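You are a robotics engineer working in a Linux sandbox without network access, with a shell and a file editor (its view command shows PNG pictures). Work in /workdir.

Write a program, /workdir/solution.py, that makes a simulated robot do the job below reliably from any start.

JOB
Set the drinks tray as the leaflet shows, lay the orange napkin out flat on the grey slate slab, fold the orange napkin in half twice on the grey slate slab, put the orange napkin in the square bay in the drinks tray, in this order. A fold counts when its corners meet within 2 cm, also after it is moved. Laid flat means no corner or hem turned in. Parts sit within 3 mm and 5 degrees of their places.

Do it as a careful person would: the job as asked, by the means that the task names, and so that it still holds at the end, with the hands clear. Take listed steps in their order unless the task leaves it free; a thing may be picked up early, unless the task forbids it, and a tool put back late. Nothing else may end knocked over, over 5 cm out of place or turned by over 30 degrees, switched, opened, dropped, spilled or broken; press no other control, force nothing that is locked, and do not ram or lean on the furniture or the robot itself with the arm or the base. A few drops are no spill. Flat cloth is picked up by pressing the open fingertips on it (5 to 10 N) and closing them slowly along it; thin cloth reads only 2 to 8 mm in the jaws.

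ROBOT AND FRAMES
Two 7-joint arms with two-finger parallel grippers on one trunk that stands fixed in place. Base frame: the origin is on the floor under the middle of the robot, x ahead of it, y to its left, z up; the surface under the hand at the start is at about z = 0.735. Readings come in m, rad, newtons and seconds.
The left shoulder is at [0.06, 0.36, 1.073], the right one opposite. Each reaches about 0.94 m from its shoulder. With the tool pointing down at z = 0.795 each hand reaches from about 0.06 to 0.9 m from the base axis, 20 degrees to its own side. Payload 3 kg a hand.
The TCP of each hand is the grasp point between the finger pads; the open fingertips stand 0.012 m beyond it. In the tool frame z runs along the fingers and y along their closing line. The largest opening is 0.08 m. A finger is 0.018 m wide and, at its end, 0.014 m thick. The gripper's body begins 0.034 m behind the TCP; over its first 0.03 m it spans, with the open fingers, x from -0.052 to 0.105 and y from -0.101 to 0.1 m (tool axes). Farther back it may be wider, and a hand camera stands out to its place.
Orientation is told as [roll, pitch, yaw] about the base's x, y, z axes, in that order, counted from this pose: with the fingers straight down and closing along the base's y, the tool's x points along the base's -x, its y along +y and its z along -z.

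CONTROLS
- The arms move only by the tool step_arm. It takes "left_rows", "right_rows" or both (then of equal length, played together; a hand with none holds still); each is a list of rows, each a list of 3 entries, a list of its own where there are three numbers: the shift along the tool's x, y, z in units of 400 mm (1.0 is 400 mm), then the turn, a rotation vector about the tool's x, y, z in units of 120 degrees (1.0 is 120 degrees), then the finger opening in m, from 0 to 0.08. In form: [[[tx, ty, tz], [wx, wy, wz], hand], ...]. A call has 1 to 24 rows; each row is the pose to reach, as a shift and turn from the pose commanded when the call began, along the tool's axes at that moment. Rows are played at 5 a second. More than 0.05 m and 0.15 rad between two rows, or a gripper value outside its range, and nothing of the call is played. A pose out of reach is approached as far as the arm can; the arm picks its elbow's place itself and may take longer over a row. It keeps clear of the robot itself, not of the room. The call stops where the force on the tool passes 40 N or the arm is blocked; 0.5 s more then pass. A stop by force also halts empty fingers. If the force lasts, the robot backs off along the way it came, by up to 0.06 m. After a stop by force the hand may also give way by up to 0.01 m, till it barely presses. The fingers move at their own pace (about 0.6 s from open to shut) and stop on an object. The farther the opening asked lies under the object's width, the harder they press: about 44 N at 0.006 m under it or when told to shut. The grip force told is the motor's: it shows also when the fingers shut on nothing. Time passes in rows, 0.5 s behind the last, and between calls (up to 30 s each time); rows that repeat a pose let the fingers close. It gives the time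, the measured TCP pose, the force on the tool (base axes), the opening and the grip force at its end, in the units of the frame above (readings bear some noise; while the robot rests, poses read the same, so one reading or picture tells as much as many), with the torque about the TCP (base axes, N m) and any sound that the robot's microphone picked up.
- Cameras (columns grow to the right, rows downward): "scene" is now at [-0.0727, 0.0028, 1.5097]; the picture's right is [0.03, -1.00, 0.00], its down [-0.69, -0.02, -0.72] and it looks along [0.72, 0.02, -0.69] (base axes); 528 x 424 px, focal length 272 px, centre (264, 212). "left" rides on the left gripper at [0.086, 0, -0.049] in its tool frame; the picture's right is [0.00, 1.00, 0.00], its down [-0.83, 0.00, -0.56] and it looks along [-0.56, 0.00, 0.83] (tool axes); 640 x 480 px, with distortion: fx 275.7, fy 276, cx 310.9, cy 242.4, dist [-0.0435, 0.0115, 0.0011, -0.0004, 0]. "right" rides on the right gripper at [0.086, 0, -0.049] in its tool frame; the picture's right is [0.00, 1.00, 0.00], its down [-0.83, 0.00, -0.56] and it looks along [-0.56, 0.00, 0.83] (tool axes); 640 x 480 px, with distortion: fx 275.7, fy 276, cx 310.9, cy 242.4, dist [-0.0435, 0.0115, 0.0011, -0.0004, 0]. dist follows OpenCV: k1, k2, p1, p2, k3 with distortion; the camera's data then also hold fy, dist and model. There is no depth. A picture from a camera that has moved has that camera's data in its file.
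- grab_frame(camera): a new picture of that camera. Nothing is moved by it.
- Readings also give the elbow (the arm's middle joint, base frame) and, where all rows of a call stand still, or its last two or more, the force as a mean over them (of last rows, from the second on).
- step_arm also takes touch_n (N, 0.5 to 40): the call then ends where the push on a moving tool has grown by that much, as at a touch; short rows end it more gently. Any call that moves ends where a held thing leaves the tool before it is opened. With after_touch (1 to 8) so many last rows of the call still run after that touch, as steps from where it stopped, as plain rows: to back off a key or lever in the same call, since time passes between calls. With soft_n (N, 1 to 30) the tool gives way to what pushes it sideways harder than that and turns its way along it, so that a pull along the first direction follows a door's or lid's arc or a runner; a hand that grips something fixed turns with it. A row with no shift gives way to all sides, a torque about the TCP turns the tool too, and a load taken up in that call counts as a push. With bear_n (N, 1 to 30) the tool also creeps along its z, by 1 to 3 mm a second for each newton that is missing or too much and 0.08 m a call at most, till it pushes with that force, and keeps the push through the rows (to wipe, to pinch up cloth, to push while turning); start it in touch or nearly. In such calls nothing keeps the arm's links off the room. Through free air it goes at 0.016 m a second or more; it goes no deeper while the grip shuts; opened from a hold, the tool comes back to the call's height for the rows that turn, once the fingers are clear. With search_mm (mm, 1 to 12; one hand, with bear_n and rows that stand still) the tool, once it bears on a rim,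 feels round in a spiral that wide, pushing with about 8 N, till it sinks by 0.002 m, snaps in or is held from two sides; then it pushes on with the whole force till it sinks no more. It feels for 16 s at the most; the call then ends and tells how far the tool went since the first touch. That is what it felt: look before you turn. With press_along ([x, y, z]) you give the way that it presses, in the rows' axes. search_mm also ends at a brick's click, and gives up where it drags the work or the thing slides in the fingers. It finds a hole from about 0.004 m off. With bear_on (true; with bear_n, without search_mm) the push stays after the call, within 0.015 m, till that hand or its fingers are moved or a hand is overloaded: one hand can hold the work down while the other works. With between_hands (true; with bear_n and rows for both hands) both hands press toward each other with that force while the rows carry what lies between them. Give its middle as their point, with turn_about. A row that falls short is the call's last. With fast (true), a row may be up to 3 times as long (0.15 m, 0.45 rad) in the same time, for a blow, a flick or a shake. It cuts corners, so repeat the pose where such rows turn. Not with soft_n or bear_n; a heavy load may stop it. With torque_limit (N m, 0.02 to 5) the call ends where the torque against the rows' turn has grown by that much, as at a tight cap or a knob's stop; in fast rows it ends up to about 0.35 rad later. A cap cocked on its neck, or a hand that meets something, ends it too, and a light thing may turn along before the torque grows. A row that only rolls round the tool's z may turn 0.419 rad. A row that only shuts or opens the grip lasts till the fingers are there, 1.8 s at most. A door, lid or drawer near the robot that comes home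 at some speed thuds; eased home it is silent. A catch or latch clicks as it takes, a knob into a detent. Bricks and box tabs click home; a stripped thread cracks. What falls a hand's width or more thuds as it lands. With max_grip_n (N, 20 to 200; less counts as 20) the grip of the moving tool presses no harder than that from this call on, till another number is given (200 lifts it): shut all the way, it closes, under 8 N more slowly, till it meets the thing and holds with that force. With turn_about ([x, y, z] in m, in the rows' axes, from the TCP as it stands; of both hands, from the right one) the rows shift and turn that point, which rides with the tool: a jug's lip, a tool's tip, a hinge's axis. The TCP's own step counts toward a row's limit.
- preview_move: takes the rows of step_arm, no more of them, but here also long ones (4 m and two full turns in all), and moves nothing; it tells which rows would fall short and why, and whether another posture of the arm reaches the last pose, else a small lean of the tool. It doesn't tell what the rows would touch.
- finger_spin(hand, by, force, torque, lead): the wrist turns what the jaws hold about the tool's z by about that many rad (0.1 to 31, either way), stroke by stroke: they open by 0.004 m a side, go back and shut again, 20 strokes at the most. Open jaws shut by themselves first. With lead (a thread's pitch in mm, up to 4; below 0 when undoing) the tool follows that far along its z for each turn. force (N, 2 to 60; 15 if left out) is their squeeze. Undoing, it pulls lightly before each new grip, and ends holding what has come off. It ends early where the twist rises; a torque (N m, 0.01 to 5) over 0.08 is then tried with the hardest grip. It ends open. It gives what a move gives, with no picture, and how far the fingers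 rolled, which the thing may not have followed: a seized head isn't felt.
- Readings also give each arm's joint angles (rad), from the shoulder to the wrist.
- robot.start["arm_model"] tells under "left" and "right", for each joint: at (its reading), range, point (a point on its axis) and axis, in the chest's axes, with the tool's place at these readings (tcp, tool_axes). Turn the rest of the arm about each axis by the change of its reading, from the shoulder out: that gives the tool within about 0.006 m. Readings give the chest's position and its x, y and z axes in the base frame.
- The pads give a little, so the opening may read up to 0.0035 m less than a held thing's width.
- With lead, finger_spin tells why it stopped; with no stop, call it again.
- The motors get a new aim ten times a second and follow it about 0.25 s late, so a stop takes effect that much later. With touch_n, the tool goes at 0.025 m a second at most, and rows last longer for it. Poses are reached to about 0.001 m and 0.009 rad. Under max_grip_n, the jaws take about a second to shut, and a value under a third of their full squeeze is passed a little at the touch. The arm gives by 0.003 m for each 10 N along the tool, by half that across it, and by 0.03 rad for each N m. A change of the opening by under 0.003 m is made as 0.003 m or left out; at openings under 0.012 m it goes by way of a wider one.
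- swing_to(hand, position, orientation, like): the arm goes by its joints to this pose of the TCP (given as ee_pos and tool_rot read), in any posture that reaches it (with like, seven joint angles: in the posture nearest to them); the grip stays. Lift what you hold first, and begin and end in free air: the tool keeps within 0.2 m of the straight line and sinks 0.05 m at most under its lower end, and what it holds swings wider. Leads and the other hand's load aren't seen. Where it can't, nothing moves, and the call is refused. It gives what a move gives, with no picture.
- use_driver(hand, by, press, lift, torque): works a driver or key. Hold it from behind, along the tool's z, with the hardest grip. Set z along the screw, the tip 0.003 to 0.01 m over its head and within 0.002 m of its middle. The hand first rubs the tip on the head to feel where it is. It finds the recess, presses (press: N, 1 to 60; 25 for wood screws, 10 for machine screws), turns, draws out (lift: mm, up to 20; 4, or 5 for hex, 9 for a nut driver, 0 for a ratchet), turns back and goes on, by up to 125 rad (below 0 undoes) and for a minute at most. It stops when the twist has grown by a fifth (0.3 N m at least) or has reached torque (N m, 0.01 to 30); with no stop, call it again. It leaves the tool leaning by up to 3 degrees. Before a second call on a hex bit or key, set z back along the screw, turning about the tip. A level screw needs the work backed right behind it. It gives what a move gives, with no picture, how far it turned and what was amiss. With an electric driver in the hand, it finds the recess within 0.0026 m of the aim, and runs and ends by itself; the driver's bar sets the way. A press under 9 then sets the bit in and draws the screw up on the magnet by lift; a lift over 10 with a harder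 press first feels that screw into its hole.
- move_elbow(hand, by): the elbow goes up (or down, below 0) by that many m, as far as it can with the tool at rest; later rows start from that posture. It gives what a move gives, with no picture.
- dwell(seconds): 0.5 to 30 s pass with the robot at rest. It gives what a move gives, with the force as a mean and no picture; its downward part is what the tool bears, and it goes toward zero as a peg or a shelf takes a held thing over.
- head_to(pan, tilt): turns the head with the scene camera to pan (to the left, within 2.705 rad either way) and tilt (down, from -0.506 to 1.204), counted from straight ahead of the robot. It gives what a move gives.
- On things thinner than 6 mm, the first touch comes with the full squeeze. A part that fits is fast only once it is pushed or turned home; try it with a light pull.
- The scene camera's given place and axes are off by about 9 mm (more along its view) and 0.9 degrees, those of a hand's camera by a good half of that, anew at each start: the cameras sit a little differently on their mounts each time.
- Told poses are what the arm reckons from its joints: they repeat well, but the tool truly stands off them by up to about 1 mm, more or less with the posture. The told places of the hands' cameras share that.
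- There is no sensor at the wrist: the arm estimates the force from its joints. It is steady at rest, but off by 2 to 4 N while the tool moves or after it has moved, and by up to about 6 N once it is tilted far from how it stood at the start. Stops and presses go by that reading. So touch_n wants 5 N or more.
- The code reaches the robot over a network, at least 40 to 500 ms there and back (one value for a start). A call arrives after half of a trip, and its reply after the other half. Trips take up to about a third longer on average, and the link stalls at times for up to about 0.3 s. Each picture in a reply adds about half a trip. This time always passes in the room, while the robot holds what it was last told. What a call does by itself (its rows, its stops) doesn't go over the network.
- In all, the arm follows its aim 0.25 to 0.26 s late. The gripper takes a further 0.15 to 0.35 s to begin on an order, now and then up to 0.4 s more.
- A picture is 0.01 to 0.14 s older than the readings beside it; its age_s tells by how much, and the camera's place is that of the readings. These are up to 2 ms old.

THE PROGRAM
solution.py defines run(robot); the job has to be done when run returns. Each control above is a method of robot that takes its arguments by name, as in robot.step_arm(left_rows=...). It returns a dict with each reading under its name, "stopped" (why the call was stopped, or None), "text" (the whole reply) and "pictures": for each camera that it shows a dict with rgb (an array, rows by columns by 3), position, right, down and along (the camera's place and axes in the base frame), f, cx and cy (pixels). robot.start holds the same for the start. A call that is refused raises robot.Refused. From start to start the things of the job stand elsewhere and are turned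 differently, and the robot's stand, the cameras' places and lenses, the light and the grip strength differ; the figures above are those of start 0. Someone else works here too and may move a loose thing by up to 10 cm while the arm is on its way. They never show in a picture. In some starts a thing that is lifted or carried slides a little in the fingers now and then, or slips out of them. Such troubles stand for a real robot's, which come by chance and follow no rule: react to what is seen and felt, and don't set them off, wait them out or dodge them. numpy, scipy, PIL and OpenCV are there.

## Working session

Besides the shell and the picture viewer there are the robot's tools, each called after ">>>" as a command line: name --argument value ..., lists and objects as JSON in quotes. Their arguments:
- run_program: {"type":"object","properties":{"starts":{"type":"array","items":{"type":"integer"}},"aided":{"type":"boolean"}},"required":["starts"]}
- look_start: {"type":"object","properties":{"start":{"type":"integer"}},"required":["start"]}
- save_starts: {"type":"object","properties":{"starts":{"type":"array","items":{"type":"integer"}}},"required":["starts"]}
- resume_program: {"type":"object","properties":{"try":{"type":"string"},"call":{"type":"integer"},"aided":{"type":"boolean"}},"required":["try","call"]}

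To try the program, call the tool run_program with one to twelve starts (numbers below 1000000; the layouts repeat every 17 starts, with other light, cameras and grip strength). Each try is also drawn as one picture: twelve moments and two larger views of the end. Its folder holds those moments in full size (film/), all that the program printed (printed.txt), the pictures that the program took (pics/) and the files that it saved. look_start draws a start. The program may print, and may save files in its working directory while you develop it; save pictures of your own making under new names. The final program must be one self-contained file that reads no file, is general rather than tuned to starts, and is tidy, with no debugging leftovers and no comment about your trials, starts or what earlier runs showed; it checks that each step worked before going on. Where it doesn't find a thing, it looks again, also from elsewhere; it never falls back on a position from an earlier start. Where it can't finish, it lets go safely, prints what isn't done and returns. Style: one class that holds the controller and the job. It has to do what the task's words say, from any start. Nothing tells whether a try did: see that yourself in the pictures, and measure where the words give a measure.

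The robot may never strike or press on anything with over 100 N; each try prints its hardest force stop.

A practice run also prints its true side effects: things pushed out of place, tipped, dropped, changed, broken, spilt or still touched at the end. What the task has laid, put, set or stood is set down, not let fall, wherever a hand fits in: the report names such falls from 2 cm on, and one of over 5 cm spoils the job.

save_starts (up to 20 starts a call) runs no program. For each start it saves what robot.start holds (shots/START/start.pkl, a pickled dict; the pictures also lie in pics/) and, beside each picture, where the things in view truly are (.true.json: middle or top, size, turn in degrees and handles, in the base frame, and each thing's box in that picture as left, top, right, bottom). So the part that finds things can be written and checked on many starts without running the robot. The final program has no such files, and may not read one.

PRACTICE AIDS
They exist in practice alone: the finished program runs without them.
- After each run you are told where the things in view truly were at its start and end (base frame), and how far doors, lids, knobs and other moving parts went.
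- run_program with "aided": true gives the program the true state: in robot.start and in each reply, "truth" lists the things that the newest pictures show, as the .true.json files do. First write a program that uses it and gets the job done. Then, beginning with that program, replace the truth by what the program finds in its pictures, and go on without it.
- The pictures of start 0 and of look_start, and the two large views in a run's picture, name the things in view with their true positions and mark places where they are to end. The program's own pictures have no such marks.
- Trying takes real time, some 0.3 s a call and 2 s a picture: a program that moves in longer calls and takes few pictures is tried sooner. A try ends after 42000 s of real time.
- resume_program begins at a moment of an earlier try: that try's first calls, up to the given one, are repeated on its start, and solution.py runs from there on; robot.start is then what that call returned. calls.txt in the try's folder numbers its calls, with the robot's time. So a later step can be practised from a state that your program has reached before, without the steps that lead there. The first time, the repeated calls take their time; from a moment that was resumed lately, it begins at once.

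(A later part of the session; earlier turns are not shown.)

```bash
cd /workdir; cat dev/build.sh; cat dev/p0_head.py dev/p1_motion.py
```

```text
#!/bin/bash
cd /workdir
if [ -z "$1" ]; then cat dev/p[0-9]*.py dev/tail.py | sed '/^ *self\.\(rel\|note\)(/d; s/except Mishap as mishap/except Mishap/' > solution.py; else cat dev/p[0-9]*.py dev/xlib.py $(for f in "$@"; do echo dev/$f; done) > solution.py; fi
python3 dev/lint.py
"""Set the drinks tray, then spread the napkin on the slab, fold it twice and put it in the tray's bay."""

import contextlib
import itertools
from types import SimpleNamespace

import cv2
import numpy as np
from scipy import ndimage
from scipy.optimize import least_squares
from scipy.spatial.transform import Rotation

STEPS = ("set the drinks tray", "lay the napkin out flat", "fold the napkin twice", "put the napkin in the bay")
HANDS = ("left", "right")
SIDE = {"left": 1.0, "right": -1.0}
OTHER = {"left": "right", "right": "left"}
UP = np.array([0.0, 0.0, 1.0])
FINGERS_DOWN = np.diag([-1.0, 1.0, -1.0])
TABLE = 0.735
# After so many seconds no step with the napkin is begun anew.
PATIENCE = 4200

# Sections of a finger: z, half width, inner and outer face counted from the pad.
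FINGER = ((0.012, 0.009, 0.0, 0.014), (-0.008, 0.009, 0.0, 0.016), (-0.009, 0.009, 0.005, 0.016),
          (-0.022, 0.011, 0.011, 0.026), (-0.04, 0.011, 0.009, 0.027))
# The hand as boxes (low and high corner) and drums (radius, from z, to z) in the tool frame.
HAND_BOXES = np.array([[(-19, -104, -122), (19, 104, -34)], [(-26, -65, -110), (26, 65, -58)], [(-32, 0, -157), (32, 90, -115)],
                       [(-53, -17, -82), (-26, 17, -43)], [(72, -24, -88), (116, 24, -44)], [(26, -10, -100), (80, 10, -68)]]) / 1000
HAND_CORNERS = np.array([corner for box in HAND_BOXES for corner in itertools.product(*box.T)])
HAND_DRUMS = ((0.033, -0.11, -0.08), (0.044, -0.29, -0.107))
WRIST_BACK, WRIST_ASIDE, ARM_LENGTH = 0.207, 0.088, 0.719
REST_POSTURE = (-0.6, -0.5, 0.05, 2.7, 0.0, 1.0, -0.8)
# With the elbow out, a hand at the table's edge can point down and ahead: the postures for both.
EDGE_POSTURES = {"left": ((-1.4, 0.7, 1.3, 2.4, -1.0, 1.1, -0.8), (-1.8, 1.1, 1.3, 2.6, -2.3, 0.8, 0.0)),
                 "right": ((-0.1, 0.8, 1.0, 1.8, -0.9, 0.9, -0.3), (0.0, 0.9, 0.95, 1.95, -1.9, 0.7, 0.6))}
EYE, GAZE = np.array([0.086, 0.0, -0.049]), np.array([-0.56, 0.0, 0.83])

# The tray in its own frame: u runs from the bay to the glasses, v to the left of that.
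TRAY_HALF = np.array([0.195, 0.102])
TRAY_TOP, TRAY_FLOOR = TABLE + 0.022, TABLE + 0.009
TRAY_HANDLES = np.array([(u, v) for u in (-0.207, 0.207) for v in np.linspace(-0.036, 0.036, 9)])
BAY_MIDDLE, BAY_HALF = np.array([-0.095, 0.0]), np.array([0.092, 0.094])
SEATS = {"decanter": [(0.036, 0.046)], "pot": [(0.036, -0.05)],
         "glass": [(u, v) for u in (0.106, 0.162) for v in (0.064, 0.0, -0.064)]}
SEAT_RADIUS = {"decanter": 0.0288, "pot": 0.0288, "glass": 0.0176}
LEAFLET_WIDTH = 0.42

# The parts are round: (radius, height) from the foot up.
PROFILES = {kind: np.array(profile) / 1000 for kind, profile in {
    "decanter": [(26.5, 0), (28, 2.7), (28, 75), (12.9, 100), (12.2, 121), (14.3, 122.6), (14.9, 128)],
    "stopper": [(6.1, 0), (7.5, 3.2), (7.8, 15), (10, 15.2), (14.8, 18.2), (14.7, 30.7), (8.7, 37.3)],
    "pot": [(24.7, 0), (27.9, 3.2), (27.9, 46.6), (27.1, 48.2)],
    "lid": [(20.5, 0), (22.5, 5.8), (27.6, 6.1), (28.2, 10.6), (7.7, 15.6), (9, 27.5), (5.7, 31.2)],
    "glass": [(16.8, 0), (18.8, 54.2)],
    "ring": [(19, 0), (19, 16)]}.items()}
# Shapes whose outlines show within those of the parts.
INSIDES = {kind: np.array(profile) / 1000 for kind, profile in {
    "decanter": [(24.2, 6.5), (25.3, 73.5), (18.7, 84)],
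    "pot": [(23.3, 48.2), (23.3, 48.4)],
    "lid": [(7.7, 15.6), (9, 27.5), (5.7, 31.2)],
    "glass": [(15.5, 11.4), (17, 53.8)]}.items()}
# What to look for round each part's axis: colour, height, inner and outer radius, weight.
MARKS = {
    "pot": [("yellow", 0.047, 0.0235, 0.028, 0.7), ("dark", 0.047, 0, 0.02, 0.5), ("dark", 0.047, 0.024, 0.028, -0.5), ("yellow", 0.047, 0.034, 0.04, -0.5)],
    "lid": [("yellow", 0.01, 0.012, 0.026, 0.8), ("green", 0.027, 0, 0.006, 0.4), ("green", 0.027, 0.012, 0.017, -0.8), ("yellow", 0.01, 0.033, 0.04, -0.8)],
    "glass": [("green", 0.008, 0, 0.014, 0.6), ("green", 0.045, 0, 0.016, 0.6), ("green", 0.025, 0.025, 0.032, -1.0)],
    "decanter": [("wine", 0.012, 0, 0.023, 0.6), ("wine", 0.07, 0, 0.023, 0.6), ("wine", 0.04, 0.038, 0.05, -1.2)],
    "stopper": [("amber", 0.026, 0, 0.013, 1.2), ("amber", 0.026, 0.019, 0.027, -1.2)],
    "ring": [("walnut", 0.012, 0.008, 0.018, 1.2), ("walnut", 0.012, 0.024, 0.032, -1.5)]}
# What shows of each part however it lies: a colour, and the height and radius of a ball full of it.
BLOBS = {"pot": ("yellow", 0.022, 0.022), "lid": ("yellow", 0.008, 0.018), "glass": ("green", 0.027, 0.015),
         "decanter": ("wine", 0.043, 0.024), "stopper": ("amber", 0.024, 0.011)}
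# The ways a fallen part may point: tilt from upright and step between headings, in degrees.
TUMBLES = ((0, 360), (22, 40), (45, 24), (68, 15), (90, 6), (112, 20), (137, 24), (179, 360))
# Freedoms of a fit are rows of a shift of the part's foot and a change of its axis.
SLIDING, FLOATING = np.eye(6)[:2], np.eye(6)[:3]
COUNTS = {"pot": 1, "lid": 1, "glass": 6, "decanter": 1, "stopper": 1, "ring": 1}
# How high over its foot the fingertips take each part, and how wide it is there.
GRIPS = {"decanter": (0.098, 0.027), "stopper": (0.0185, 0.029), "pot": (0.033, 0.056), "lid": (0.0175, 0.017), "glass": (0.035, 0.037)}
# The part that each closure sits in, and how deep.
CLOSES = {"stopper": ("decanter", 0.015), "lid": ("pot", 0.006)}
# Where each hand looks from in a survey: x, y counted from the tray, z, yaw, pitch.
TOURS = {"left": ((0.66, 0.16, 0.98, 0.0, 0.15), (0.68, -0.01, 0.95, 0.0, 0.15), (0.74, 0.16, 0.98, -1.57, 0.1),
                  (0.73, 0.06, 0.94, -3.14, 0.45), (0.6, 0.1, 0.94, -3.14, 0.45)),
         "right": ((0.66, -0.02, 0.98, 0.0, 0.15), (0.64, -0.28, 0.98, 0.0, 0.15), (0.74, -0.18, 0.98, 1.57, 0.1),
                   (0.73, -0.04, 0.94, 3.14, 0.45), (0.59, -0.27, 0.95, 3.14, 0.45), (0.79, -0.3, 0.96, 3.14, 0.5))}
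# Close looks at the empty tray, which pin down how each camera sits on its hand.
CLOSE_LOOKS = {"left": ((0.72, 0.08, 0.835, -1.4, 0.0), (0.75, 0.04, 0.835, -0.3, -0.15)),
               "right": ((0.74, -0.06, 0.835, 1.4, 0.0), (0.75, -0.02, 0.835, 0.3, -0.15))}
PITCHES, YAWS = np.radians(np.arange(-140, 141, 2.5)), np.radians(np.arange(-180, 180, 7.5))

NAPKIN, LAYER = 0.26, 0.0016
# The slab's depth, and that of the strip of table top in front of it.
SLAB_DEPTH, TABLE_MARGIN = 0.36, 0.0295
# The height of the TCP with the fingertips on flat cloth, and the leans tried for that.
ON_CLOTH, LEANS = 0.0135, sorted(np.arange(-0.6, 0.61, 0.03), key=abs)
# The yaws at which the hands work side by side, with their cameras on the outside.
ABREAST = {"left": -np.pi / 2, "right": np.pi / 2}
# The outward directions of the right, far, left and near hem.
HEMS = np.array([(0.0, -1.0), (1.0, 0.0), (0.0, 1.0), (-1.0, 0.0)])
RIGHT, FAR, LEFT, NEAR = range(4)
# How far a hem is slid out over the table's edge, try by try, and the tilt at which a finger gets under it there.
OVERHANGS, SCOOP_TILT = (0.02, 0.027, 0.02), 0.65
# How far from a corner the fingers take the hem.
INSET = 0.014
# What the jaws read at least on cloth, on a single hem that is doubled over, and on hems that stand crosswise.
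THINNEST, DOUBLED, CROSSWISE = 0.0004, 0.00205, 0.007
# For each fold: the hem's length and, for each hand, how far it strokes out to its corner, how far it
# leans away from the other, and how far off it puts the hem down to allow for the way that settles.
FIRST_FOLD = dict(width=NAPKIN, strokes={"left": 0.03, "right": 0.03}, apart={"left": 0.0, "right": 0.24},
                  allowance={"left": (0.002, 0.003), "right": (-0.003, -0.004)})
SECOND_FOLD = dict(width=NAPKIN / 2, strokes={"left": 0.025, "right": 0.0}, apart={"left": 0.12, "right": 0.24},
                   allowance={"left": (-0.001, -0.001), "right": (-0.004, -0.002)})


class Unfinished(Exception):
    """A step of the job could not be done."""


class Mishap(Exception):
    """A move with the napkin went otherwise than planned."""


def attitude(yaw=0.0, pitch=0.0, roll=0.0):
    """Tool axes (as columns) for angles counted from the fingers-down pose."""
    return Rotation.from_euler("xyz", [roll, pitch, yaw]).as_matrix() @ FINGERS_DOWN


def turn_between(a, b):
    return Rotation.from_matrix(a.T @ b).as_rotvec()


def turned(axes, rotvec):
    return axes @ rotation(rotvec)


def swing(a, b):
    """The shortest rotation vector that takes direction a to direction b."""
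    normal = np.cross(a, b)
    return unit(normal) * np.arctan2(length(normal), np.sum(a * b, axis=-1))[..., None]


def rotation(rotvec):
    return Rotation.from_rotvec(rotvec).as_matrix()


def length(v):
    return np.linalg.norm(v, axis=-1)


def unit(v):
    v = np.asarray(v, float)
    return v / np.maximum(length(v), 1e-12)[..., None]


def heading(angle):
    return np.stack([np.cos(angle), np.sin(angle)], axis=-1)


def bearing(v):
    return np.arctan2(v[..., 1], v[..., 0])


def across(v):
    return np.stack([-v[..., 1], v[..., 0]], axis=-1)


def wrap(angle, period=2 * np.pi):
    return (angle + period / 2) % period - period / 2


def ramp(value, low, high):
    return np.clip((value - low) / (high - low), 0.0, 1.0)


def at(xy, z):
    """Points of the plan view lifted to height z."""
    xy = np.asarray(xy, float)[..., :2]
    return np.concatenate([xy, np.broadcast_to(z, xy.shape[:-1])[..., None]], axis=-1)


class DrinksTrayJob:
    def __init__(self, robot):
        self.robot = robot
        self.state = dict(robot.start)
        self.opening = {hand: 0.08 for hand in HANDS}
        chest = np.array(self.state["chest position"])
        self.shoulder = {hand: chest + self.state["arm_model"][hand]["point"][0] for hand in HANDS}
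        self.mount = {camera: np.zeros(6) for camera in (*HANDS, "scene")}
        self.white = {camera: np.array([210.0, 203.0, 183.0]) for camera in self.mount}
        self.tray = self.slab = self.lanes = self.stage = None
        self.steps_done = 0
        self.parts = []
        self.held = {hand: None for hand in HANDS}
        self.pinching = set()
        self.creased_hem = NEAR
        self.leaflet = self.heap = np.zeros((0, 3))

    # ------------------------------------------------------------------ motion

    def pose(self, hand):
        roll, pitch, yaw = self.state[hand + "_tool_rot"]
        return np.array(self.state[hand + "_ee_pos"]), attitude(yaw, pitch, roll)

    def width(self, hand):
        return self.state[hand + "_width"]

    def play(self, paths, **options):
        """Run equally long lists of (position, axes, opening), one a hand; gives the reason of a stop."""
        while any(paths.values()):
            lead = max(self.rows_needed(self.pose(hand), path[0], 0.048, 0.145) for hand, path in paths.items())
            paths = {hand: self.line(self.pose(hand), path[0], lead, path[0][2]) + path[1:] for hand, path in paths.items()}
            rows = {}
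            for hand, path in paths.items():
                origin, axes = self.pose(hand)
                self.opening[hand] = path[:24][-1][2]
                rows[hand + "_rows"] = [[((p - origin) @ axes / 0.4).tolist(), (turn_between(axes, r) / np.radians(120)).tolist(), float(w)]
                                        for p, r, w in path[:24]]
            self.state.update(self.robot.step_arm(**rows, **options))
            if self.state["stopped"]:
                return self.state["stopped"]
            paths = {hand: path[24:] for hand, path in paths.items()}
        return None

    @staticmethod
    def rows_needed(start, end, step, turn=0.13):
        return max(1, int(np.ceil(max(length(end[0] - start[0]) / step, length(turn_between(start[1], end[1])) / turn))))

    @staticmethod
    def line(start, end, count, opening):
        rotvec = turn_between(start[1], end[1])
        return [(start[0] + (end[0] - start[0]) * s, turned(start[1], rotvec * s), opening)
                for s in np.arange(1, count + 1) / count]

    def through(self, hand, poses, opening=None, step=0.04, **options):
        """Move one hand along straight lines through the poses."""
        opening = self.opening[hand] if opening is None else opening
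        path, last = [], self.pose(hand)
        for pose in poses:
            path += self.line(last, pose, self.rows_needed(last, pose, step), opening)
            last = pose
        return self.play({hand: path}, **options)

    def move(self, hand, position=None, axes=None, opening=None, step=0.04, **options):
        position = self.pose(hand)[0] if position is None else np.asarray(position, float)
        axes = self.pose(hand)[1] if axes is None else axes
        return self.through(hand, [(position, axes)], opening, step, **options)

    def together(self, routes, step=0.04, **options):
        """Move both hands in time with each other through as many poses each."""
        paths, last = {hand: [] for hand in routes}, {hand: self.pose(hand) for hand in routes}
        for poses in zip(*routes.values()):
            count = max(self.rows_needed(last[hand], pose, step) for hand, pose in zip(routes, poses))
            for hand, pose in zip(routes, poses):
                paths[hand] += self.line(last[hand], pose, count, self.opening[hand])
                last[hand] = pose
        return self.play(paths, **options)

    def fingers(self, hand, openings, **options):
        return self.play({hand: [(*self.pose(hand), w) for w in openings]}, **options)
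```

```bash
cd /workdir; cat dev/p2_camera.py dev/p3_trayvision.py
```

```text
    # ----------------------------------------------------------------- cameras

    def look(self, camera):
        return self.view_of(camera, self.robot.grab_frame(camera=camera)["pictures"][camera])

    def view_of(self, camera, picture):
        rgb = cv2.GaussianBlur(np.asarray(picture["rgb"], np.float32), (0, 0), 0.6)
        view = SimpleNamespace(
            camera=camera, rgb=rgb, origin=np.array(picture["position"], float),
            axes=Rotation.from_matrix(np.column_stack([picture[k] for k in ("right", "down", "along")])).as_matrix(),
            focal=np.array([picture["f"], picture.get("fy", picture["f"])]),
            centre=np.array([picture["cx"], picture["cy"]]), dist=np.array(picture.get("dist", np.zeros(5)), float),
            free=np.ones(rgb.shape[:2], np.uint8))
        if camera in HANDS:
            view.tool, view.gap = self.pose(camera), self.width(camera)
            self.mask_fingers(view)
        return view

    def mask_fingers(self, view):
        """Mark the pixels that the camera's own hand covers."""
        position, axes = view.tool
        view.free[:] = 1
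        for side in (-1, 1):
            for low, high in zip(FINGER[:-1], FINGER[1:]):
                corners = np.array([(x * half, side * (view.gap / 2 + y), z) for z, half, inner, outer in (low, high)
                                    for x in (-1, 1) for y in (inner, outer)])
                self.paint(view, view.free, position + corners @ axes.T, 0)
        palm = np.array([(x, y, -0.037) for x in (-0.02, 0.02) for y in np.linspace(-0.04, 0.04, 5)])
        view.free[max(0, int(self.project(view, position + palm @ axes.T)[:, 1].min())):] = 0
        margin = 4 if self.mount[view.camera].any() else 22
        view.free = cv2.erode(view.free, cv2.getStructuringElement(cv2.MORPH_ELLIPSE, (2 * margin + 1,) * 2))

    def paint(self, view, canvas, points, value):
        cv2.fillConvexPoly(canvas, cv2.convexHull(np.round(self.project(view, points)).astype(np.int32)), value)

    def frame(self, view):
        """The camera's place and axes with the error of its mount taken out."""
        mount = self.mount[view.camera]
        return view.origin + view.axes @ mount[:3], turned(view.axes, mount[3:])

    def project(self, view, points):
        origin, axes = self.frame(view)
        local = (points - origin) @ axes
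        depth = np.maximum(local[..., 2], 0.005)
        x, y = local[..., 0] / depth, local[..., 1] / depth
        k1, k2, p1, p2, k3 = view.dist[:5]
        r2 = np.minimum(x * x + y * y, 3.0)
        gain = 1 + r2 * (k1 + r2 * (k2 + r2 * k3)) + np.clip(2 * (p1 * y + p2 * x), -0.02, 0.02)
        return np.stack([x * gain + p2 * r2, y * gain + p1 * r2], axis=-1) * view.focal + view.centre

    @staticmethod
    def sample(image, pixels):
        flat = np.asarray(pixels, np.float32).reshape(-1, 2)
        padded = np.resize(flat, (-(-max(len(flat), 1) // 512), 512, 2))
        values = cv2.remap(image, padded, None, cv2.INTER_LINEAR, borderMode=cv2.BORDER_REPLICATE)
        return values.reshape(-1, *image.shape[2:])[:len(flat)].reshape(pixels.shape[:-1] + image.shape[2:])

    def in_sight(self, view, pixels, free=None):
        size = np.array(view.rgb.shape[1::-1])
        return np.all((pixels > 2) & (pixels < size - 3), axis=-1) & (self.sample(view.free if free is None else free, pixels) > 0)

    @staticmethod
    def grid(low, high, pitch):
        return np.stack(np.meshgrid(*(np.arange(a, b, pitch) for a, b in zip(low, high)), indexing="ij"), axis=-1)

    def plan_view(self, view, points):
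        """The colours at these points of the room, and which of them the view shows."""
        pixels = self.project(view, points)
        return self.sample(view.rgb, pixels), self.in_sight(view, pixels)

    def tones(self, view, rgb=None):
        """Redness, yellowness and lightness, each as a logarithm and counted from the bay's lining."""
        tone = np.log(((view.rgb if rgb is None else rgb) + 14.0) / (self.white[view.camera] + 14.0).astype(np.float32))
        return tone[..., 0] - tone[..., 1], tone[..., 1] - tone[..., 2], np.maximum(tone[..., 0], tone[..., 1])

    def edge_strength(self, view, pixels, normals, offsets, rising=False):
        """How sharply the colour changes along each normal; where rising is set, only getting brighter counts."""
        probes = pixels[:, None] + offsets[:, None] * normals[:, None]
        profile = sum(self.sample(view.rgb, probes + k * across(normals)[:, None]) for k in (-1, 0, 1)) / 3
        slope = 2 * ndimage.gaussian_filter1d(profile, 1.1, axis=1, order=1, mode="nearest")
        return np.where(np.reshape(rising, (-1, 1)), np.maximum(slope.sum(-1), 0) / 3 ** 0.5, length(slope))

    def find_edges(self, view, pixels, normals, reach, rising=False, free=None):
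        """Where the picture's edges cross these normals, and how clear they are (0 to 1)."""
        offsets = np.arange(-reach - 2, reach + 2.01, 0.5)
        strength = self.edge_strength(view, pixels, normals, offsets, rising)[:, 3:-3]
        middle, offsets = strength[:, 1:-1], offsets[4:-4]
        peaks = (middle >= strength[:, :-2]) & (middle > strength[:, 2:])
        best = np.argmax(peaks * middle * np.exp(-0.5 * (offsets / reach) ** 2), axis=1)
        rows = np.arange(len(best))
        before, peak, after = (strength[rows, best + k] for k in range(3))
        shift = offsets[best] + np.clip(0.25 * (after - before) / np.maximum(2 * peak - before - after, 1e-6), -0.5, 0.5)
        seen = np.all([self.in_sight(view, pixels + k * (reach + 1) * normals, free) for k in (-1, 0, 1)], axis=0)
        return pixels + shift[:, None] * normals, seen * peaks[rows, best] * ramp(peak, 3.0, 17.0)

    # ---------------------------------------------------------- seeing the tray

    def on_tray(self, uv, tray=None):
        """Points of the tray's own frame in the plan of the room."""
        tray = self.tray if tray is None else tray
        uv = np.asarray(uv, float)
        return tray[:2] + uv[..., :1] * heading(tray[2]) + uv[..., 1:2] * across(heading(tray[2]))

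    def in_tray(self, xy):
        offset = np.asarray(xy)[..., :2] - self.tray[:2]
        return np.stack([offset @ heading(self.tray[2]), offset @ across(heading(self.tray[2]))], axis=-1)

    def spot_tray(self, views, near=None):
        """The rough pose of the tray from its pale bay with dark wood all round, anywhere or near a given pose."""
        pitch = 0.004
        places = self.grid((0.36, -0.75), (1.16, 0.6), pitch)
        total, count = np.zeros(places.shape[:2]), np.zeros(places.shape[:2])
        for view in views:
            colours, seen = self.plan_view(view, at(places, TRAY_TOP - 0.005))
            total += seen * np.log(colours[..., 1] + 25.0)
            count += seen
        picture = np.where(count > 0, total / np.maximum(count, 1), total.sum() / count.sum()).astype(np.float32)
        window = self.grid((-0.24, -0.24), (0.242, 0.242), pitch)
        best = (-1.0, None)
        for angle in np.radians(np.arange(-180, 180, 2.0)) if near is None else near[2] + np.radians(np.arange(-40, 41, 2.0)):
            uv = np.stack([window @ heading(angle), window @ across(heading(angle))], axis=-1)
            beside, beyond = np.abs(uv - BAY_MIDDLE) < BAY_HALF, np.max(np.abs(uv) - TRAY_HALF, axis=-1)
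            sides = [(beyond < 0) & beside[..., 1 - k] & (sign * (uv - BAY_MIDDLE)[..., k] > BAY_HALF[k]) for k in (0, 1) for sign in (1, -1)]
            lining, table, *wood = (cv2.matchTemplate(picture, (mask / mask.sum()).astype(np.float32), cv2.TM_CCORR)
                                    for mask in (beside.all(axis=-1), np.abs(beyond - 0.008) < 0.008, *sides))
            match = np.prod(np.maximum([table - wood[0], *(lining - wood)], 0), axis=0)
            centres = places[:match.shape[0], :match.shape[1]] - window[0, 0]
            if near is not None:
                match *= length(centres - near[:2]) < 0.13
            if match.max() > best[0]:
                best = (float(match.max()), np.append(centres.reshape(-1, 2)[match.argmax()], angle))
        return best[1]

    def tray_edges(self, view, bay_only):
        """Points (u, v, z) on the tray's edges that this view shows, their bright sides and their kinds."""
        eye = self.in_tray(self.frame(view)[0])
        points, bright, rising = [], [], []
        for axis, sign in itertools.product((0, 1), (-1, 1)):
            out, along = sign * np.eye(2)[axis], np.eye(2)[1 - axis]
            for middle, half, is_bay in ((BAY_MIDDLE, BAY_HALF, True), (np.zeros(2), TRAY_HALF, False)):
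                inside = (eye - middle) @ out < half[axis]
                if is_bay or (inside and not bay_only):
                    steps = np.arange(0.016 - half[1 - axis], half[1 - axis] - 0.015, 0.005)
                    points.append(at(middle + out * half[axis] + steps[:, None] * along, TRAY_FLOOR if is_bay and inside else TRAY_TOP))
                    bright.append(np.tile(-out if is_bay else out, (len(steps), 1)))
                    rising.append(np.full(len(steps), is_bay))
        for kind, seats in ({} if bay_only else SEATS).items():
            ring = heading(np.arange(0, 2 * np.pi, 0.004 / SEAT_RADIUS[kind]))
            for seat in seats:
                points.append(at(seat + SEAT_RADIUS[kind] * ring, TRAY_TOP))
                bright.append(ring)
                rising.append(np.full(len(ring), True))
        return np.concatenate(points), np.concatenate(bright), np.concatenate(rising)

    def match_tray(self, view, reach, free=None):
        points, bright, rising = self.tray_edges(view, reach > 8)
        pixels, beside, ahead = (self.project(view, at(self.on_tray(points[:, :2] + 0.001 * shift), points[:, 2]))
                                 for shift in (0 * bright, across(bright), bright))
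        normals = across(unit(beside - pixels))
        normals *= np.sign(np.sum(normals * (ahead - pixels), axis=1))[:, None]
        found, weights = self.find_edges(view, pixels, normals, reach, rising, free)
        shown = self.in_sight(view, pixels, free)
        return SimpleNamespace(view=view, points=points[shown], found=found[shown], normals=normals[shown], weights=weights[shown])

    def tray_misfit(self, match, tray):
        pixels = self.project(match.view, at(self.on_tray(match.points, tray), match.points[:, 2]))
        return np.sum((pixels - match.found) * match.normals, axis=1)

    def fit_tray(self, views, reaches=(5, 3, 2), calibrate=None):
        """Fit the tray's pose to its edges, and with it the mount of the camera to calibrate.

        Gives for each view the share of its edge points that agree."""
        masks = [self.unhidden(view) for view in views]
        for reach in reaches:
            matches = [self.match_tray(view, reach, free) for view, free in zip(views, masks)]

            def misfit(values):
                terms = [(values[:3] - self.tray) / [0.01, 0.01, 0.05]]
                if calibrate:
                    self.mount[calibrate] = values[3:].copy()
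                    terms.append(values[3:] / np.repeat([0.003, 0.006], 3))
                return np.concatenate(terms + [m.weights * self.tray_misfit(m, values[:3]) for m in matches])

            start = np.concatenate([self.tray, self.mount[calibrate] if calibrate else []])
            values = least_squares(misfit, start, loss="soft_l1" if reach > 8 else "cauchy", f_scale=reach / 5, x_scale=0.001, max_nfev=25).x
            misfit(values)
            self.tray = values[:3]
        return [np.sum((np.abs(self.tray_misfit(m, self.tray)) < 1.2) & (m.weights > 0.05)) / max(len(m.points), 40) for m in matches]

    def balance_colours(self, views):
        lining = at(self.on_tray(self.grid(BAY_MIDDLE - 0.05, BAY_MIDDLE + 0.05, 0.004)), TRAY_FLOOR)
        shades = [np.median(colours[seen], axis=0) for colours, seen in (self.plan_view(v, lining) for v in views) if seen.sum() > 50]
        self.white[views[0].camera] = np.median([shade for shade in shades if shade.max() < 245] or shades, axis=0)
```

```bash
cd /workdir; cat dev/p4_partvision.py dev/p5_plan.py
```

```text
    # --------------------------------------------------------- seeing the parts

    @staticmethod
    def part(kind, foot, axis=UP, seat=None):
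        return SimpleNamespace(kind=kind, foot=np.array(foot, float), axis=np.array(axis, float), seat=seat)

    @staticmethod
    def to_room(part, local):
        """Points of a part's own frame (z along its axis) in the room."""
        return part.foot + local @ rotation(swing(UP, part.axis)).T

    def paint_part(self, view, canvas, part, value, grow=0.0):
        circle = heading(np.linspace(0, 2 * np.pi, 24, endpoint=False))
        hoops = self.to_room(part, np.array([at((r + grow) * circle, z) for r, z in PROFILES[part.kind]]))
        origin, axes = self.frame(view)
        if ((hoops - origin) @ axes[:, 2]).min() > 0.01:
            for k in range(len(hoops) - 1):
                self.paint(view, canvas, hoops[k:k + 2].reshape(-1, 3), value)

    def unhidden(self, view, subject=None):
        """The pixels where no hand and no known part stands in front of the subject (the tray if there is none)."""
        free, eye = view.free.copy(), self.frame(view)[0]
        for part in self.parts:
            if subject is None:
                self.paint_part(view, free, part, 0, 0.002)
            elif part is not subject and length((part.foot - subject.foot)[:2]) > 0.02:
                if length((part.foot - eye)[:2]) < length((subject.foot - eye)[:2]):
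                    self.paint_part(view, free, part, 0, 0.002)
        return free

    def colour_maps(self, view):
        """For each pixel, how much it looks like each of the parts' colours."""
        if not hasattr(view, "maps"):
            red, yellow, light = self.tones(view)
            view.maps = {
                "green": ramp(0.2 * yellow - red, 0.0, 0.15) * ramp(yellow, 0.08, 0.25),
                "yellow": ramp(red, -0.12, -0.02) * np.maximum(ramp(yellow - 2.3 * red, 0.05, 0.2), ramp(yellow - 1.5 * red, 0.2, 0.5)) * ramp(light, -1.3, -0.8),
                "amber": ramp(yellow - 0.6 * red, 0.3, 0.55) * ramp(red - 0.12 * yellow, 0.08, 0.2) * ramp(light, -0.9, -0.5),
                "dark": ramp(-light, 0.55, 0.95),
                "orange": np.maximum(ramp(red, 0.5, 0.62), ramp(red - yellow, 0.18, 0.3)) * ramp(light, -0.7, -0.45),
                "wine": ramp(red - 0.8 * yellow, 0.12, 0.02) * np.maximum(ramp(-light, 0.5, 0.9), 0.6 * ramp(red, 0.15, 0.08)) * ramp(red, -0.3, -0.12),
                "walnut": ramp(red - 0.8 * yellow, 0.04, 0.14) * ramp(-light, 0.35, 0.75)}
        return view.maps

    def votes(self, views, marks, places):
        """How well these marks round each place account for the colours in the views."""
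        score, pitch = np.zeros(places.shape[:2]), length(places[0, 1] - places[0, 0])
        for colour, height, inner, outer, weight in marks:
            total, count = np.zeros_like(score), np.zeros_like(score)
            for view in views:
                pixels = self.project(view, at(places, TABLE + height))
                seen = self.in_sight(view, pixels)
                total += seen * np.sqrt(self.sample(self.colour_maps(view)[colour], pixels))
                count += seen
            shared = (total / np.maximum(count, 1)) ** 2
            reach = int(outer / pitch) + 1
            radius = pitch * length(self.grid((-reach, -reach), (reach + 1, reach + 1), 1))
            band = ((radius >= inner) & (radius <= outer)).astype(float)
            known = np.minimum(count, min(len(views), 2)) / min(len(views), 2)
            score += weight * cv2.filter2D(shared * known, -1, band / band.sum(), borderType=cv2.BORDER_CONSTANT)
        return score

    def outline(self, view, part):
        """Points on the part's outline in its own frame, their pixels and their outward normals there."""
        axes = self.to_room(part, np.eye(3)) - part.foot
        eye = axes @ (self.frame(view)[0] - part.foot)
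        spacing = 2.5 * length(eye) / view.focal[0]
        points, tangents = [], []
        for profile in filter(np.any, (PROFILES[part.kind], INSIDES.get(part.kind))):
            spots, ways = [], []
            for r, z in profile:
                circle = heading(np.arange(0, 2 * np.pi, spacing / r))
                spots.append(at(r * circle, z))
                ways.append(at(across(circle), 0.0))
            for (r0, z0), (r1, z1) in zip(profile[:-1], profile[1:]):
                grazing = (r0 + (r1 - r0) / (z1 - z0) * (eye[2] - z0)) / max(length(eye[:2]), 1e-6)
                for side in (-1, 1) if abs(grazing) < 1 else ():
                    out = heading(bearing(eye) + side * np.arccos(grazing))
                    low, way = at(r0 * out, z0), at((r1 - r0) * out, z1 - z0)
                    count = int(length(np.cross(way, unit(eye))) / spacing)
                    spots.append(low + (np.arange(count)[:, None] + 0.5) / max(count, 1) * way)
                    ways.append(np.tile(unit(way), (count, 1)))
            spots, ways = np.concatenate(spots), np.concatenate(ways)
            levels = np.union1d(profile[:, 1], np.arange(profile[0, 1], profile[-1, 1], 0.001))
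            share = (levels - eye[2]) / (spots[:, 2:] - eye[2] + 1e-9)
            passing = length(eye[:2] + share[..., None] * (spots[:, None, :2] - eye[:2]))
            clear = np.max(np.interp(levels, profile[:, 1], profile[:, 0]) - passing, axis=1) < 0.0001
            points.append(spots[clear])
            tangents.append(ways[clear])
        points, tangents = np.concatenate(points), np.concatenate(tangents)
        pixels, ahead, outside = (self.project(view, self.to_room(part, p))
                                  for p in (points, points + 0.001 * tangents, points * [1.05, 1.05, 1]))
        normals = across(unit(ahead - pixels))
        return points, pixels, normals * np.sign(np.sum(normals * (outside - pixels), axis=1))[:, None]

    def shifted(self, part, freedoms, amounts):
        change = np.asarray(amounts) @ freedoms
        return self.part(part.kind, part.foot + change[:3], unit(part.axis + change[3:]))

    @staticmethod
    def middle(part):
        return part.foot + part.axis * PROFILES[part.kind][-1, 1] / 2

    @staticmethod
    def pivoting(part, centre, about):
        """The freedom to turn about a line, scaled to the way made 4 cm from it."""
        return np.append(np.cross(about, part.foot - centre), np.cross(about, part.axis)) / 0.04

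    def outline_terms(self, view, free, part, freedoms, above):
        points, pixels, normals = self.outline(view, part)
        keep = self.in_sight(view, pixels, free) & (points[:, 2] >= above)
        points, pixels, normals = points[keep], pixels[keep], normals[keep]
        nudged = [self.project(view, self.to_room(self.shifted(part, freedoms, 1e-4 * e), points)) for e in np.eye(len(freedoms))]
        return pixels, normals, np.sum((nudged - pixels) * normals, axis=-1).T / 1e-4

    def shift_onto_edges(self, views, masks, part, span, freedoms, above=0.0):
        """The best of a grid of moves by up to span along each freedom."""
        steps = np.linspace(-span, span, 21 if len(freedoms) < 3 else 13)
        trials = np.array(list(itertools.product(steps, repeat=len(freedoms))))
        merit, count = -1e-3 * length(trials), 20
        for view, free in zip(views, masks):
            pixels, normals, slopes = self.outline_terms(view, free, part, freedoms, above)
            if len(pixels):
                moves = np.round(2 * slopes @ trials.T).astype(int)
                most = np.abs(moves).max() + 4
                strength = self.edge_strength(view, pixels, normals, np.arange(-most, most + 1) / 2)
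                strength = ndimage.maximum_filter1d(strength, 1 + int(2 * np.median(length(slopes)) * (steps[1] - steps[0])), axis=1)
                merit += np.take_along_axis(strength / (strength + 12.0), moves + most, axis=1).sum(axis=0)
                count += len(pixels)
        part = self.shifted(part, freedoms, trials[merit.argmax()])
        part.quality = merit.max() / count
        return part

    def snap_to_edges(self, views, masks, part, reach, freedoms, above=0.0):
        """One least-squares step toward the edges within reach; the quality is the share of the outline on an edge."""
        normal, pull, agree = np.eye(len(freedoms)) / 0.002 ** 2, np.zeros(len(freedoms)), np.zeros(0)
        for view, free in zip(views, masks):
            pixels, normals, slopes = self.outline_terms(view, free, part, freedoms, above)
            if len(pixels):
                found, clear = self.find_edges(view, pixels, normals, reach, free=free)
                gaps = np.sum((found - pixels) * normals, axis=1)
                weights = clear / (1 + (gaps / (0.35 * reach)) ** 2)
                normal += slopes.T @ (slopes * weights[:, None])
                pull += slopes.T @ (weights * gaps)
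                agree = np.append(agree, (np.abs(gaps) < 1.3) & (clear > 0.1))
        part = self.shifted(part, freedoms, np.linalg.solve(normal, pull))
        part.quality = agree.sum() / max(len(agree), 20)
        return part

    def fit_part(self, views, part, span, freedoms=SLIDING, above=0.0):
        """The part moved by up to span along each freedom to where its outline meets the pictures' edges."""
        masks = [self.unhidden(view, part) for view in views]
        part = self.shift_onto_edges(views, masks, part, span, freedoms, above)
        for reach in (4, 2, 2, 2) if len(freedoms) > 2 and span > 0.004 else (2, 2, 2):
            part = self.snap_to_edges(views, masks, part, reach, freedoms, above)
        return part

    def colour_vote(self, views, part):
        """How much of the part's colour the pictures show where it is taken to be."""
        colour, height, radius = BLOBS[part.kind]
        ball = part.foot + height * part.axis + 0.8 * radius * unit(self.grid((-2, -2, -2), (3, 3, 3), 1).reshape(-1, 3))
        votes = np.concatenate([self.sample(self.colour_maps(view)[colour], pixels)[self.in_sight(view, pixels)]
                                for view in views for pixels in [self.project(view, ball)]])
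        return votes.sum() / max(len(votes), 1)

    def fit_tumbled(self, views, kind, centre):
        """The part that best fits the pictures with its blob near this point, whichever way it points."""
        _, height, radius = BLOBS[kind]
        masks = [self.unhidden(view, self.part(kind, centre)) for view in views]
        axes = np.concatenate([at(np.sin(tilt) * heading(np.arange(0, 6.28, step)), np.cos(tilt)) for tilt, step in np.radians(TUMBLES)])
        rough = [self.shift_onto_edges(views, masks, self.part(kind, centre - height * axis, axis), 0.006 + radius / 3, FLOATING) for axis in axes]

        def refined(part, reaches):
            for reach in reaches:
                tilts = [self.pivoting(part, self.middle(part), about) for about in rotation(swing(UP, part.axis)).T[:2]]
                part = self.snap_to_edges(views, masks, part, reach, np.vstack([FLOATING, tilts]))
            part.vote = self.colour_vote(views, part)
            return part

        def best(fits, count):
            return sorted(fits, key=lambda part: -part.quality - 0.2 * getattr(part, "vote", 0.0))[:count]

        fits = best([refined(part, (6, 4, 4, 3, 2, 2, 2)) for part in best(rough, 20)], 3)
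        # The outline can catch on an edge within the part, so the best fits are tried again farther along their axes.
        fits += [refined(self.part(kind, part.foot + shift * part.axis, part.axis), (3, 3, 2, 2, 2))
                 for part in fits for shift in (-0.012, -0.008, -0.004, 0.004, 0.008, 0.012)]
        return best(fits, 1)[0]

    def search_area(self):
        return self.grid((0.46, self.tray[1] - 0.56), (1.08, self.tray[1] + 0.42), 0.003)

    def detect(self, views, kind, count):
        """Up to count parts of this kind that stand on the table, away from the known ones."""
        places = self.search_area()
        score = self.votes(views, MARKS[kind], places)
        score[np.all(np.abs(self.in_tray(places)) < TRAY_HALF + 0.008, axis=-1)] = 0
        radius = PROFILES[kind][:, 0].max()
        for other in self.parts:
            if {kind, other.kind} != {"stopper", "ring"}:
                score[length(places - other.foot[:2]) < radius + PROFILES[other.kind][:, 0].max() - 0.006] = 0
        found = []
        while len(found) < count + 2 and score.max() > 0.2:
            best = np.unravel_index(score.argmax(), score.shape)
            part = self.fit_part(views, self.part(kind, at(places[best], TABLE)), 0.007)
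            part.vote = score[best]
            found.append(part)
            score[length(places - places[best]) < 1.7 * radius] = 0
        found = [part for part in found if part.quality > 0.55 and part.vote > 0.45]
        return sorted(found, key=lambda part: -part.vote * part.quality)[:count]

    def blobs(self, views, kind, count):
        """The likeliest points for a part of this kind in any pose, away from the known parts."""
        colour, _, radius = BLOBS[kind]
        places, heights = self.search_area(), radius + np.array([0.003, 0.014, 0.025])
        far = PROFILES[kind].max() / 2 + 0.018
        score = np.array([self.votes(views, [(colour, z, 0, radius, 1.0), (colour, z, far, far + 0.01, -1.0)], places) for z in heights])
        for point in self.leaflet[self.leaflet[:, 2] <= TABLE]:
            score[:, (places[..., 0] > point[0]) & (np.abs(places[..., 1] - point[1]) < 0.01)] = 0
        for other in self.parts:
            score[:, length(places - self.middle(other)[:2]) < PROFILES[other.kind][:, 0].max() + (0.012 if other.kind != "ring" else -1)] = 0
        found = []
        while len(found) < count and score.max() > 0.1:
            level, *best = np.unravel_index(score.argmax(), score.shape)
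            found.append(at(places[tuple(best)], TABLE + heights[level]))
            score[:, length(places - found[-1][:2]) < far] = 0
        return found

    def find_leaflet(self, views):
        """Points on the leaflet that leans behind the tray, for the hands to keep clear of."""
        places = self.grid((self.tray[0], self.tray[1] - 0.4), (1.1, self.tray[1] + 0.4), 0.004)
        pale, count = np.zeros(places.shape[:2]), np.zeros(places.shape[:2])
        for view in views:
            colours, seen = self.plan_view(view, at(places, TABLE))
            red, yellow, light = self.tones(view, colours)
            pale += seen & (red < 0.07) & (yellow < 0.08) & (light > -0.45)
            count += seen
        paper = (pale > 0.7 * count) & (count > 1) & np.any(np.abs(self.in_tray(places)) > TRAY_HALF + 0.005, axis=-1)
        paper = ndimage.binary_opening(paper, np.ones((2, 8)))
        columns = np.flatnonzero(paper.any(axis=0))
        if len(columns) > 20:
            foot = places[paper.argmax(axis=0)[columns], columns]
            foot = foot[np.abs(foot[:, 0] - np.percentile(foot[:, 0], 30)) < 0.025]
            y = foot[0, 1] + np.arange(-0.01, LEAFLET_WIDTH + 0.02, 0.015)
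            x = np.polyval(np.polyfit(foot[:, 1], foot[:, 0], 1), y) - 0.004
            self.leaflet = np.concatenate([at(np.c_[x + 0.4 * rise, y], TABLE + rise) for rise in np.arange(0, 0.28, 0.02)])

    def find_heap(self, views):
        """Points over the crumpled napkin, for the hands to keep clear of."""
        places = self.grid((0.51, self.tray[1]), (0.95, self.tray[1] + 0.65), 0.01)
        labels, _ = ndimage.label(self.votes(views, [("orange", 0.008, 0, 0.005, 1.0)], places) > 0.4)
        if labels.any():
            self.heap = at(places[labels == 1 + np.bincount(labels.ravel())[1:].argmax()], TABLE + 0.04)

    # ------------------------------------------------------ reach and clearance

    def wrist(self, hand, positions, axes):
        """Where the wrist is for these poses of the tool, with the arm as little stretched as can be."""
        along = axes[..., 2]
        flange = positions - WRIST_BACK * along
        home = at(self.shoulder[hand] - flange, 0.0)
        return flange + WRIST_ASIDE * unit(home - np.sum(home * along, axis=-1)[..., None] * along)

    def spare_reach(self, hand, positions, axes):
        return ARM_LENGTH - length(self.wrist(hand, positions, axes) - self.shoulder[hand])

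    def within_reach(self, hand, position, axes):
        short = max(0.0, 0.002 - self.spare_reach(hand, position, axes))
        return position + short * unit(at(self.shoulder[hand] - position, 0.0)), axes

    def easy_yaw(self, hand, position):
        """The yaw at which the last joint is in the middle of its range."""
        return bearing(position - self.shoulder[hand]) - SIDE[hand] * np.pi / 4

    def surface_points(self, part):
        profile = PROFILES[part.kind]
        levels = np.union1d(profile[:, 1], np.arange(0, profile[-1, 1], 0.012))
        circle = heading(np.linspace(0, 2 * np.pi, 16, endpoint=False))
        return self.to_room(part, np.concatenate([at(np.interp(z, profile[:, 1], profile[:, 0]) * circle, z) for z in levels]))

    def obstacles(self, leave_out=None):
        deck = self.grid(-TRAY_HALF, TRAY_HALF + 0.002, 0.017)
        deck = at(self.on_tray(deck[np.any(np.abs(deck - BAY_MIDDLE) > BAY_HALF - 0.002, axis=-1)]), TRAY_TOP)
        corners = np.array([(1, 1), (-1, 1), (-1, -1), (1, -1), (1, 1)])
        walls = [at(self.on_tray(middle + half * np.linspace(corners[:-1], corners[1:], count).reshape(-1, 2)), TRAY_TOP)
                 for middle, half, count in ((0.0, TRAY_HALF, 40), (BAY_MIDDLE, BAY_HALF, 20))]
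        parts = [self.surface_points(part) for part in self.parts if part is not leave_out]
        return np.concatenate([deck, *walls, at(self.on_tray(TRAY_HANDLES), TABLE + 0.02), self.leaflet, self.heap, *parts])

    def clearance(self, hand, positions, axes, opening, points):
        """For each of the tool's poses, the gap between the hand and the table or the nearest point."""
        points = points[length(points - positions.mean(axis=0)) < 0.33]
        points = np.vstack([points, [[9.0, 9.0, 9.0]]]).astype(np.float32)
        x, y, z = np.moveaxis((points - positions[:, None].astype(np.float32)) @ axes.astype(np.float32), -1, 0)

        def outside(*gaps):
            depth = np.minimum(np.max(gaps, axis=0).min(axis=1), 0)
            return np.sqrt(sum(np.maximum(gap, 0) ** 2 for gap in gaps).min(axis=1)) + depth

        def beyond(value, low, high):
            return np.abs(value - float(low + high) / 2) - float(high - low) / 2

        gaps = [outside(*(beyond(v, a, b) for v, a, b in zip((x, y, z), low, high))) for low, high in HAND_BOXES]
        gaps += [outside(np.hypot(x, y) - radius, beyond(z, low, high)) for radius, low, high in HAND_DRUMS]
        thickness = 0.015 + 0.012 * ramp(-z, 0.008, 0.022)
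        gaps.append(1.6 * outside(np.abs(x) - 0.01, np.abs(np.abs(y) - (opening + thickness) / 2) - thickness / 2, beyond(z, -0.035, 0.012)))
        wrist = self.wrist(hand, positions, axes)
        for back in (0.0, 0.08, 0.16):
            joint = wrist + back * unit(self.shoulder[hand] - wrist)
            gaps += [length(points - joint[:, None]).min(axis=1) - 0.075, joint[:, 2] - 0.06 - TABLE]
        gaps.append(positions[:, 2] + (axes[:, 2] @ HAND_CORNERS.T).min(axis=1) - TABLE)
        return np.min(gaps, axis=0)

    def lean_and_twist(self, hand, position, axes):
        """The tool's lean as a rotation vector, and its yaw counted within the range of the last joint."""
        lean = swing(-UP, axes[..., 2])
        yaw = bearing(-(rotation(-lean) @ axes)[..., 0])
        easy = self.easy_yaw(hand, position)
        return lean, easy + wrap(yaw - easy)

    def sweep(self, hand, start, end, count):
        """Poses from start to end that take the wrist the way round that it can go."""
        (lean0, yaw0), (lean1, yaw1) = self.lean_and_twist(hand, *start), self.lean_and_twist(hand, *end)
        return [self.within_reach(hand, start[0] + (end[0] - start[0]) * s,
                                  rotation(lean0 + (lean1 - lean0) * s) @ attitude(yaw0 + (yaw1 - yaw0) * s))
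                for s in np.linspace(0, 1, count)]

    def travel(self, hand, position, axes, opening=None):
        """Rise as little as clears everything on the way, go over and sink to the pose."""
        position, (here, facing) = np.asarray(position, float), self.pose(hand)
        points = self.obstacles()
        lowest = max(here[2], position[2])
        for height in np.arange(lowest, max(lowest, 1.06) + 0.001, 0.015):
            route = self.sweep(hand, (at(here, height), facing), (at(position, height), axes), 16)
            if all(self.passes(hand, pose, points) for pose in route):
                break
        rise = self.line(self.pose(hand), route[0], self.rows_needed(self.pose(hand), route[0], 0.03), self.opening[hand])
        opening = self.opening[hand] if opening is None else opening
        rows = sum(max(length(b[0] - a[0]) / 0.04, length(turn_between(a[1], b[1])) / 0.13) for a, b in zip(route, route[1:]))
        over = [(*pose, opening) for pose in self.sweep(hand, route[0], route[-1], int(rows) + 2)]
        sink = self.line(route[-1], (position, axes), self.rows_needed(route[-1], (position, axes), 0.025), opening)
        return self.play({hand: rise + over + over[-1:] + sink})

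    def passes(self, hand, pose, points):
        if self.held[hand]:
            load = self.surface_points(self.carried(hand, pose))
            centre = load.mean(axis=0)
            under = length((points - centre)[:, :2]) < length((load - centre)[:, :2]).max() + 0.015
            if points[under, 2].max(initial=TABLE) + 0.012 > load[:, 2].min():
                return False
        return self.clearance(hand, pose[0][None], pose[1][None], 0.07, points)[0] > 0.018

    def swing_arm(self, hand, position, axes, posture=None):
        """Go by the joints to this pose, in the posture nearest to a given one; False if the arm cannot."""
        options = {"like": list(posture)} if posture else {}
        angles = Rotation.from_matrix(axes @ FINGERS_DOWN).as_euler("xyz")
        try:
            self.state.update(self.robot.swing_to(hand=hand, position=position.tolist(), orientation=angles.tolist(), **options))
        except self.robot.Refused:
            return False
        return True

    def park(self, hand):
        """Bring a hand out of the way, and its arm back to an easy posture."""
        rest = np.array([0.38, SIDE[hand] * 0.56, 1.03])
        axes = attitude(self.easy_yaw(hand, rest))
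        if length(self.pose(hand)[0] - rest) > 0.02:
            self.travel(hand, rest, axes)
        x, _, z = self.pose(hand)[0]
        if z > TABLE + (0.08 if x < 0.52 else 0.2) and np.abs(np.subtract(self.state[hand + "_joint angles"], REST_POSTURE)).max() > 0.5:
            if not self.swing_arm(hand, rest, axes, REST_POSTURE) and self.swing_arm(hand, rest, axes):
                self.swing_arm(hand, rest, axes, REST_POSTURE)

    def make_room_for(self, hand):
        self.park(OTHER[hand])
        joints = self.state[hand + "_joint angles"]
        if (abs(joints[2]) > 1.0 or abs(joints[4]) > 2.0) and not self.held[hand] and hand not in self.pinching:
            self.park(hand)

    def inspect(self, point, count=3, distance=0.25):
        """Pictures of a point from sides as different as one hand can get to."""
        hand = "left" if point[1] > 0.03 else "right"
        pitches, yaws = (angles.ravel() for angles in np.meshgrid([0.9, 0.6, 0.3, 0.1, -0.1], YAWS[::2]))
        axes = Rotation.from_euler("yz", np.c_[pitches, yaws]).as_matrix() @ FINGERS_DOWN
        positions, gazes = point - axes @ (EYE + distance * GAZE), axes @ GAZE
        twist = np.abs(self.lean_and_twist(hand, positions, axes)[1] - self.easy_yaw(hand, positions))
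        room = self.clearance(hand, positions, axes, 0.08, self.obstacles())
        merit = np.minimum(20 * self.spare_reach(hand, positions, axes), 0) - 10 * (twist > 2.7) - 10 * (room < 0.02) - 0.02 * twist
        self.make_room_for(hand)
        views, apart = [], 2.0 - gazes[:, 2]
        for _ in range(count):
            best = np.argmax(merit + apart)
            apart = np.minimum(apart, length(gazes - gazes[best]))
            self.travel(hand, positions[best], axes[best], 0.08)
            views.append(self.look(hand))
        return views
```

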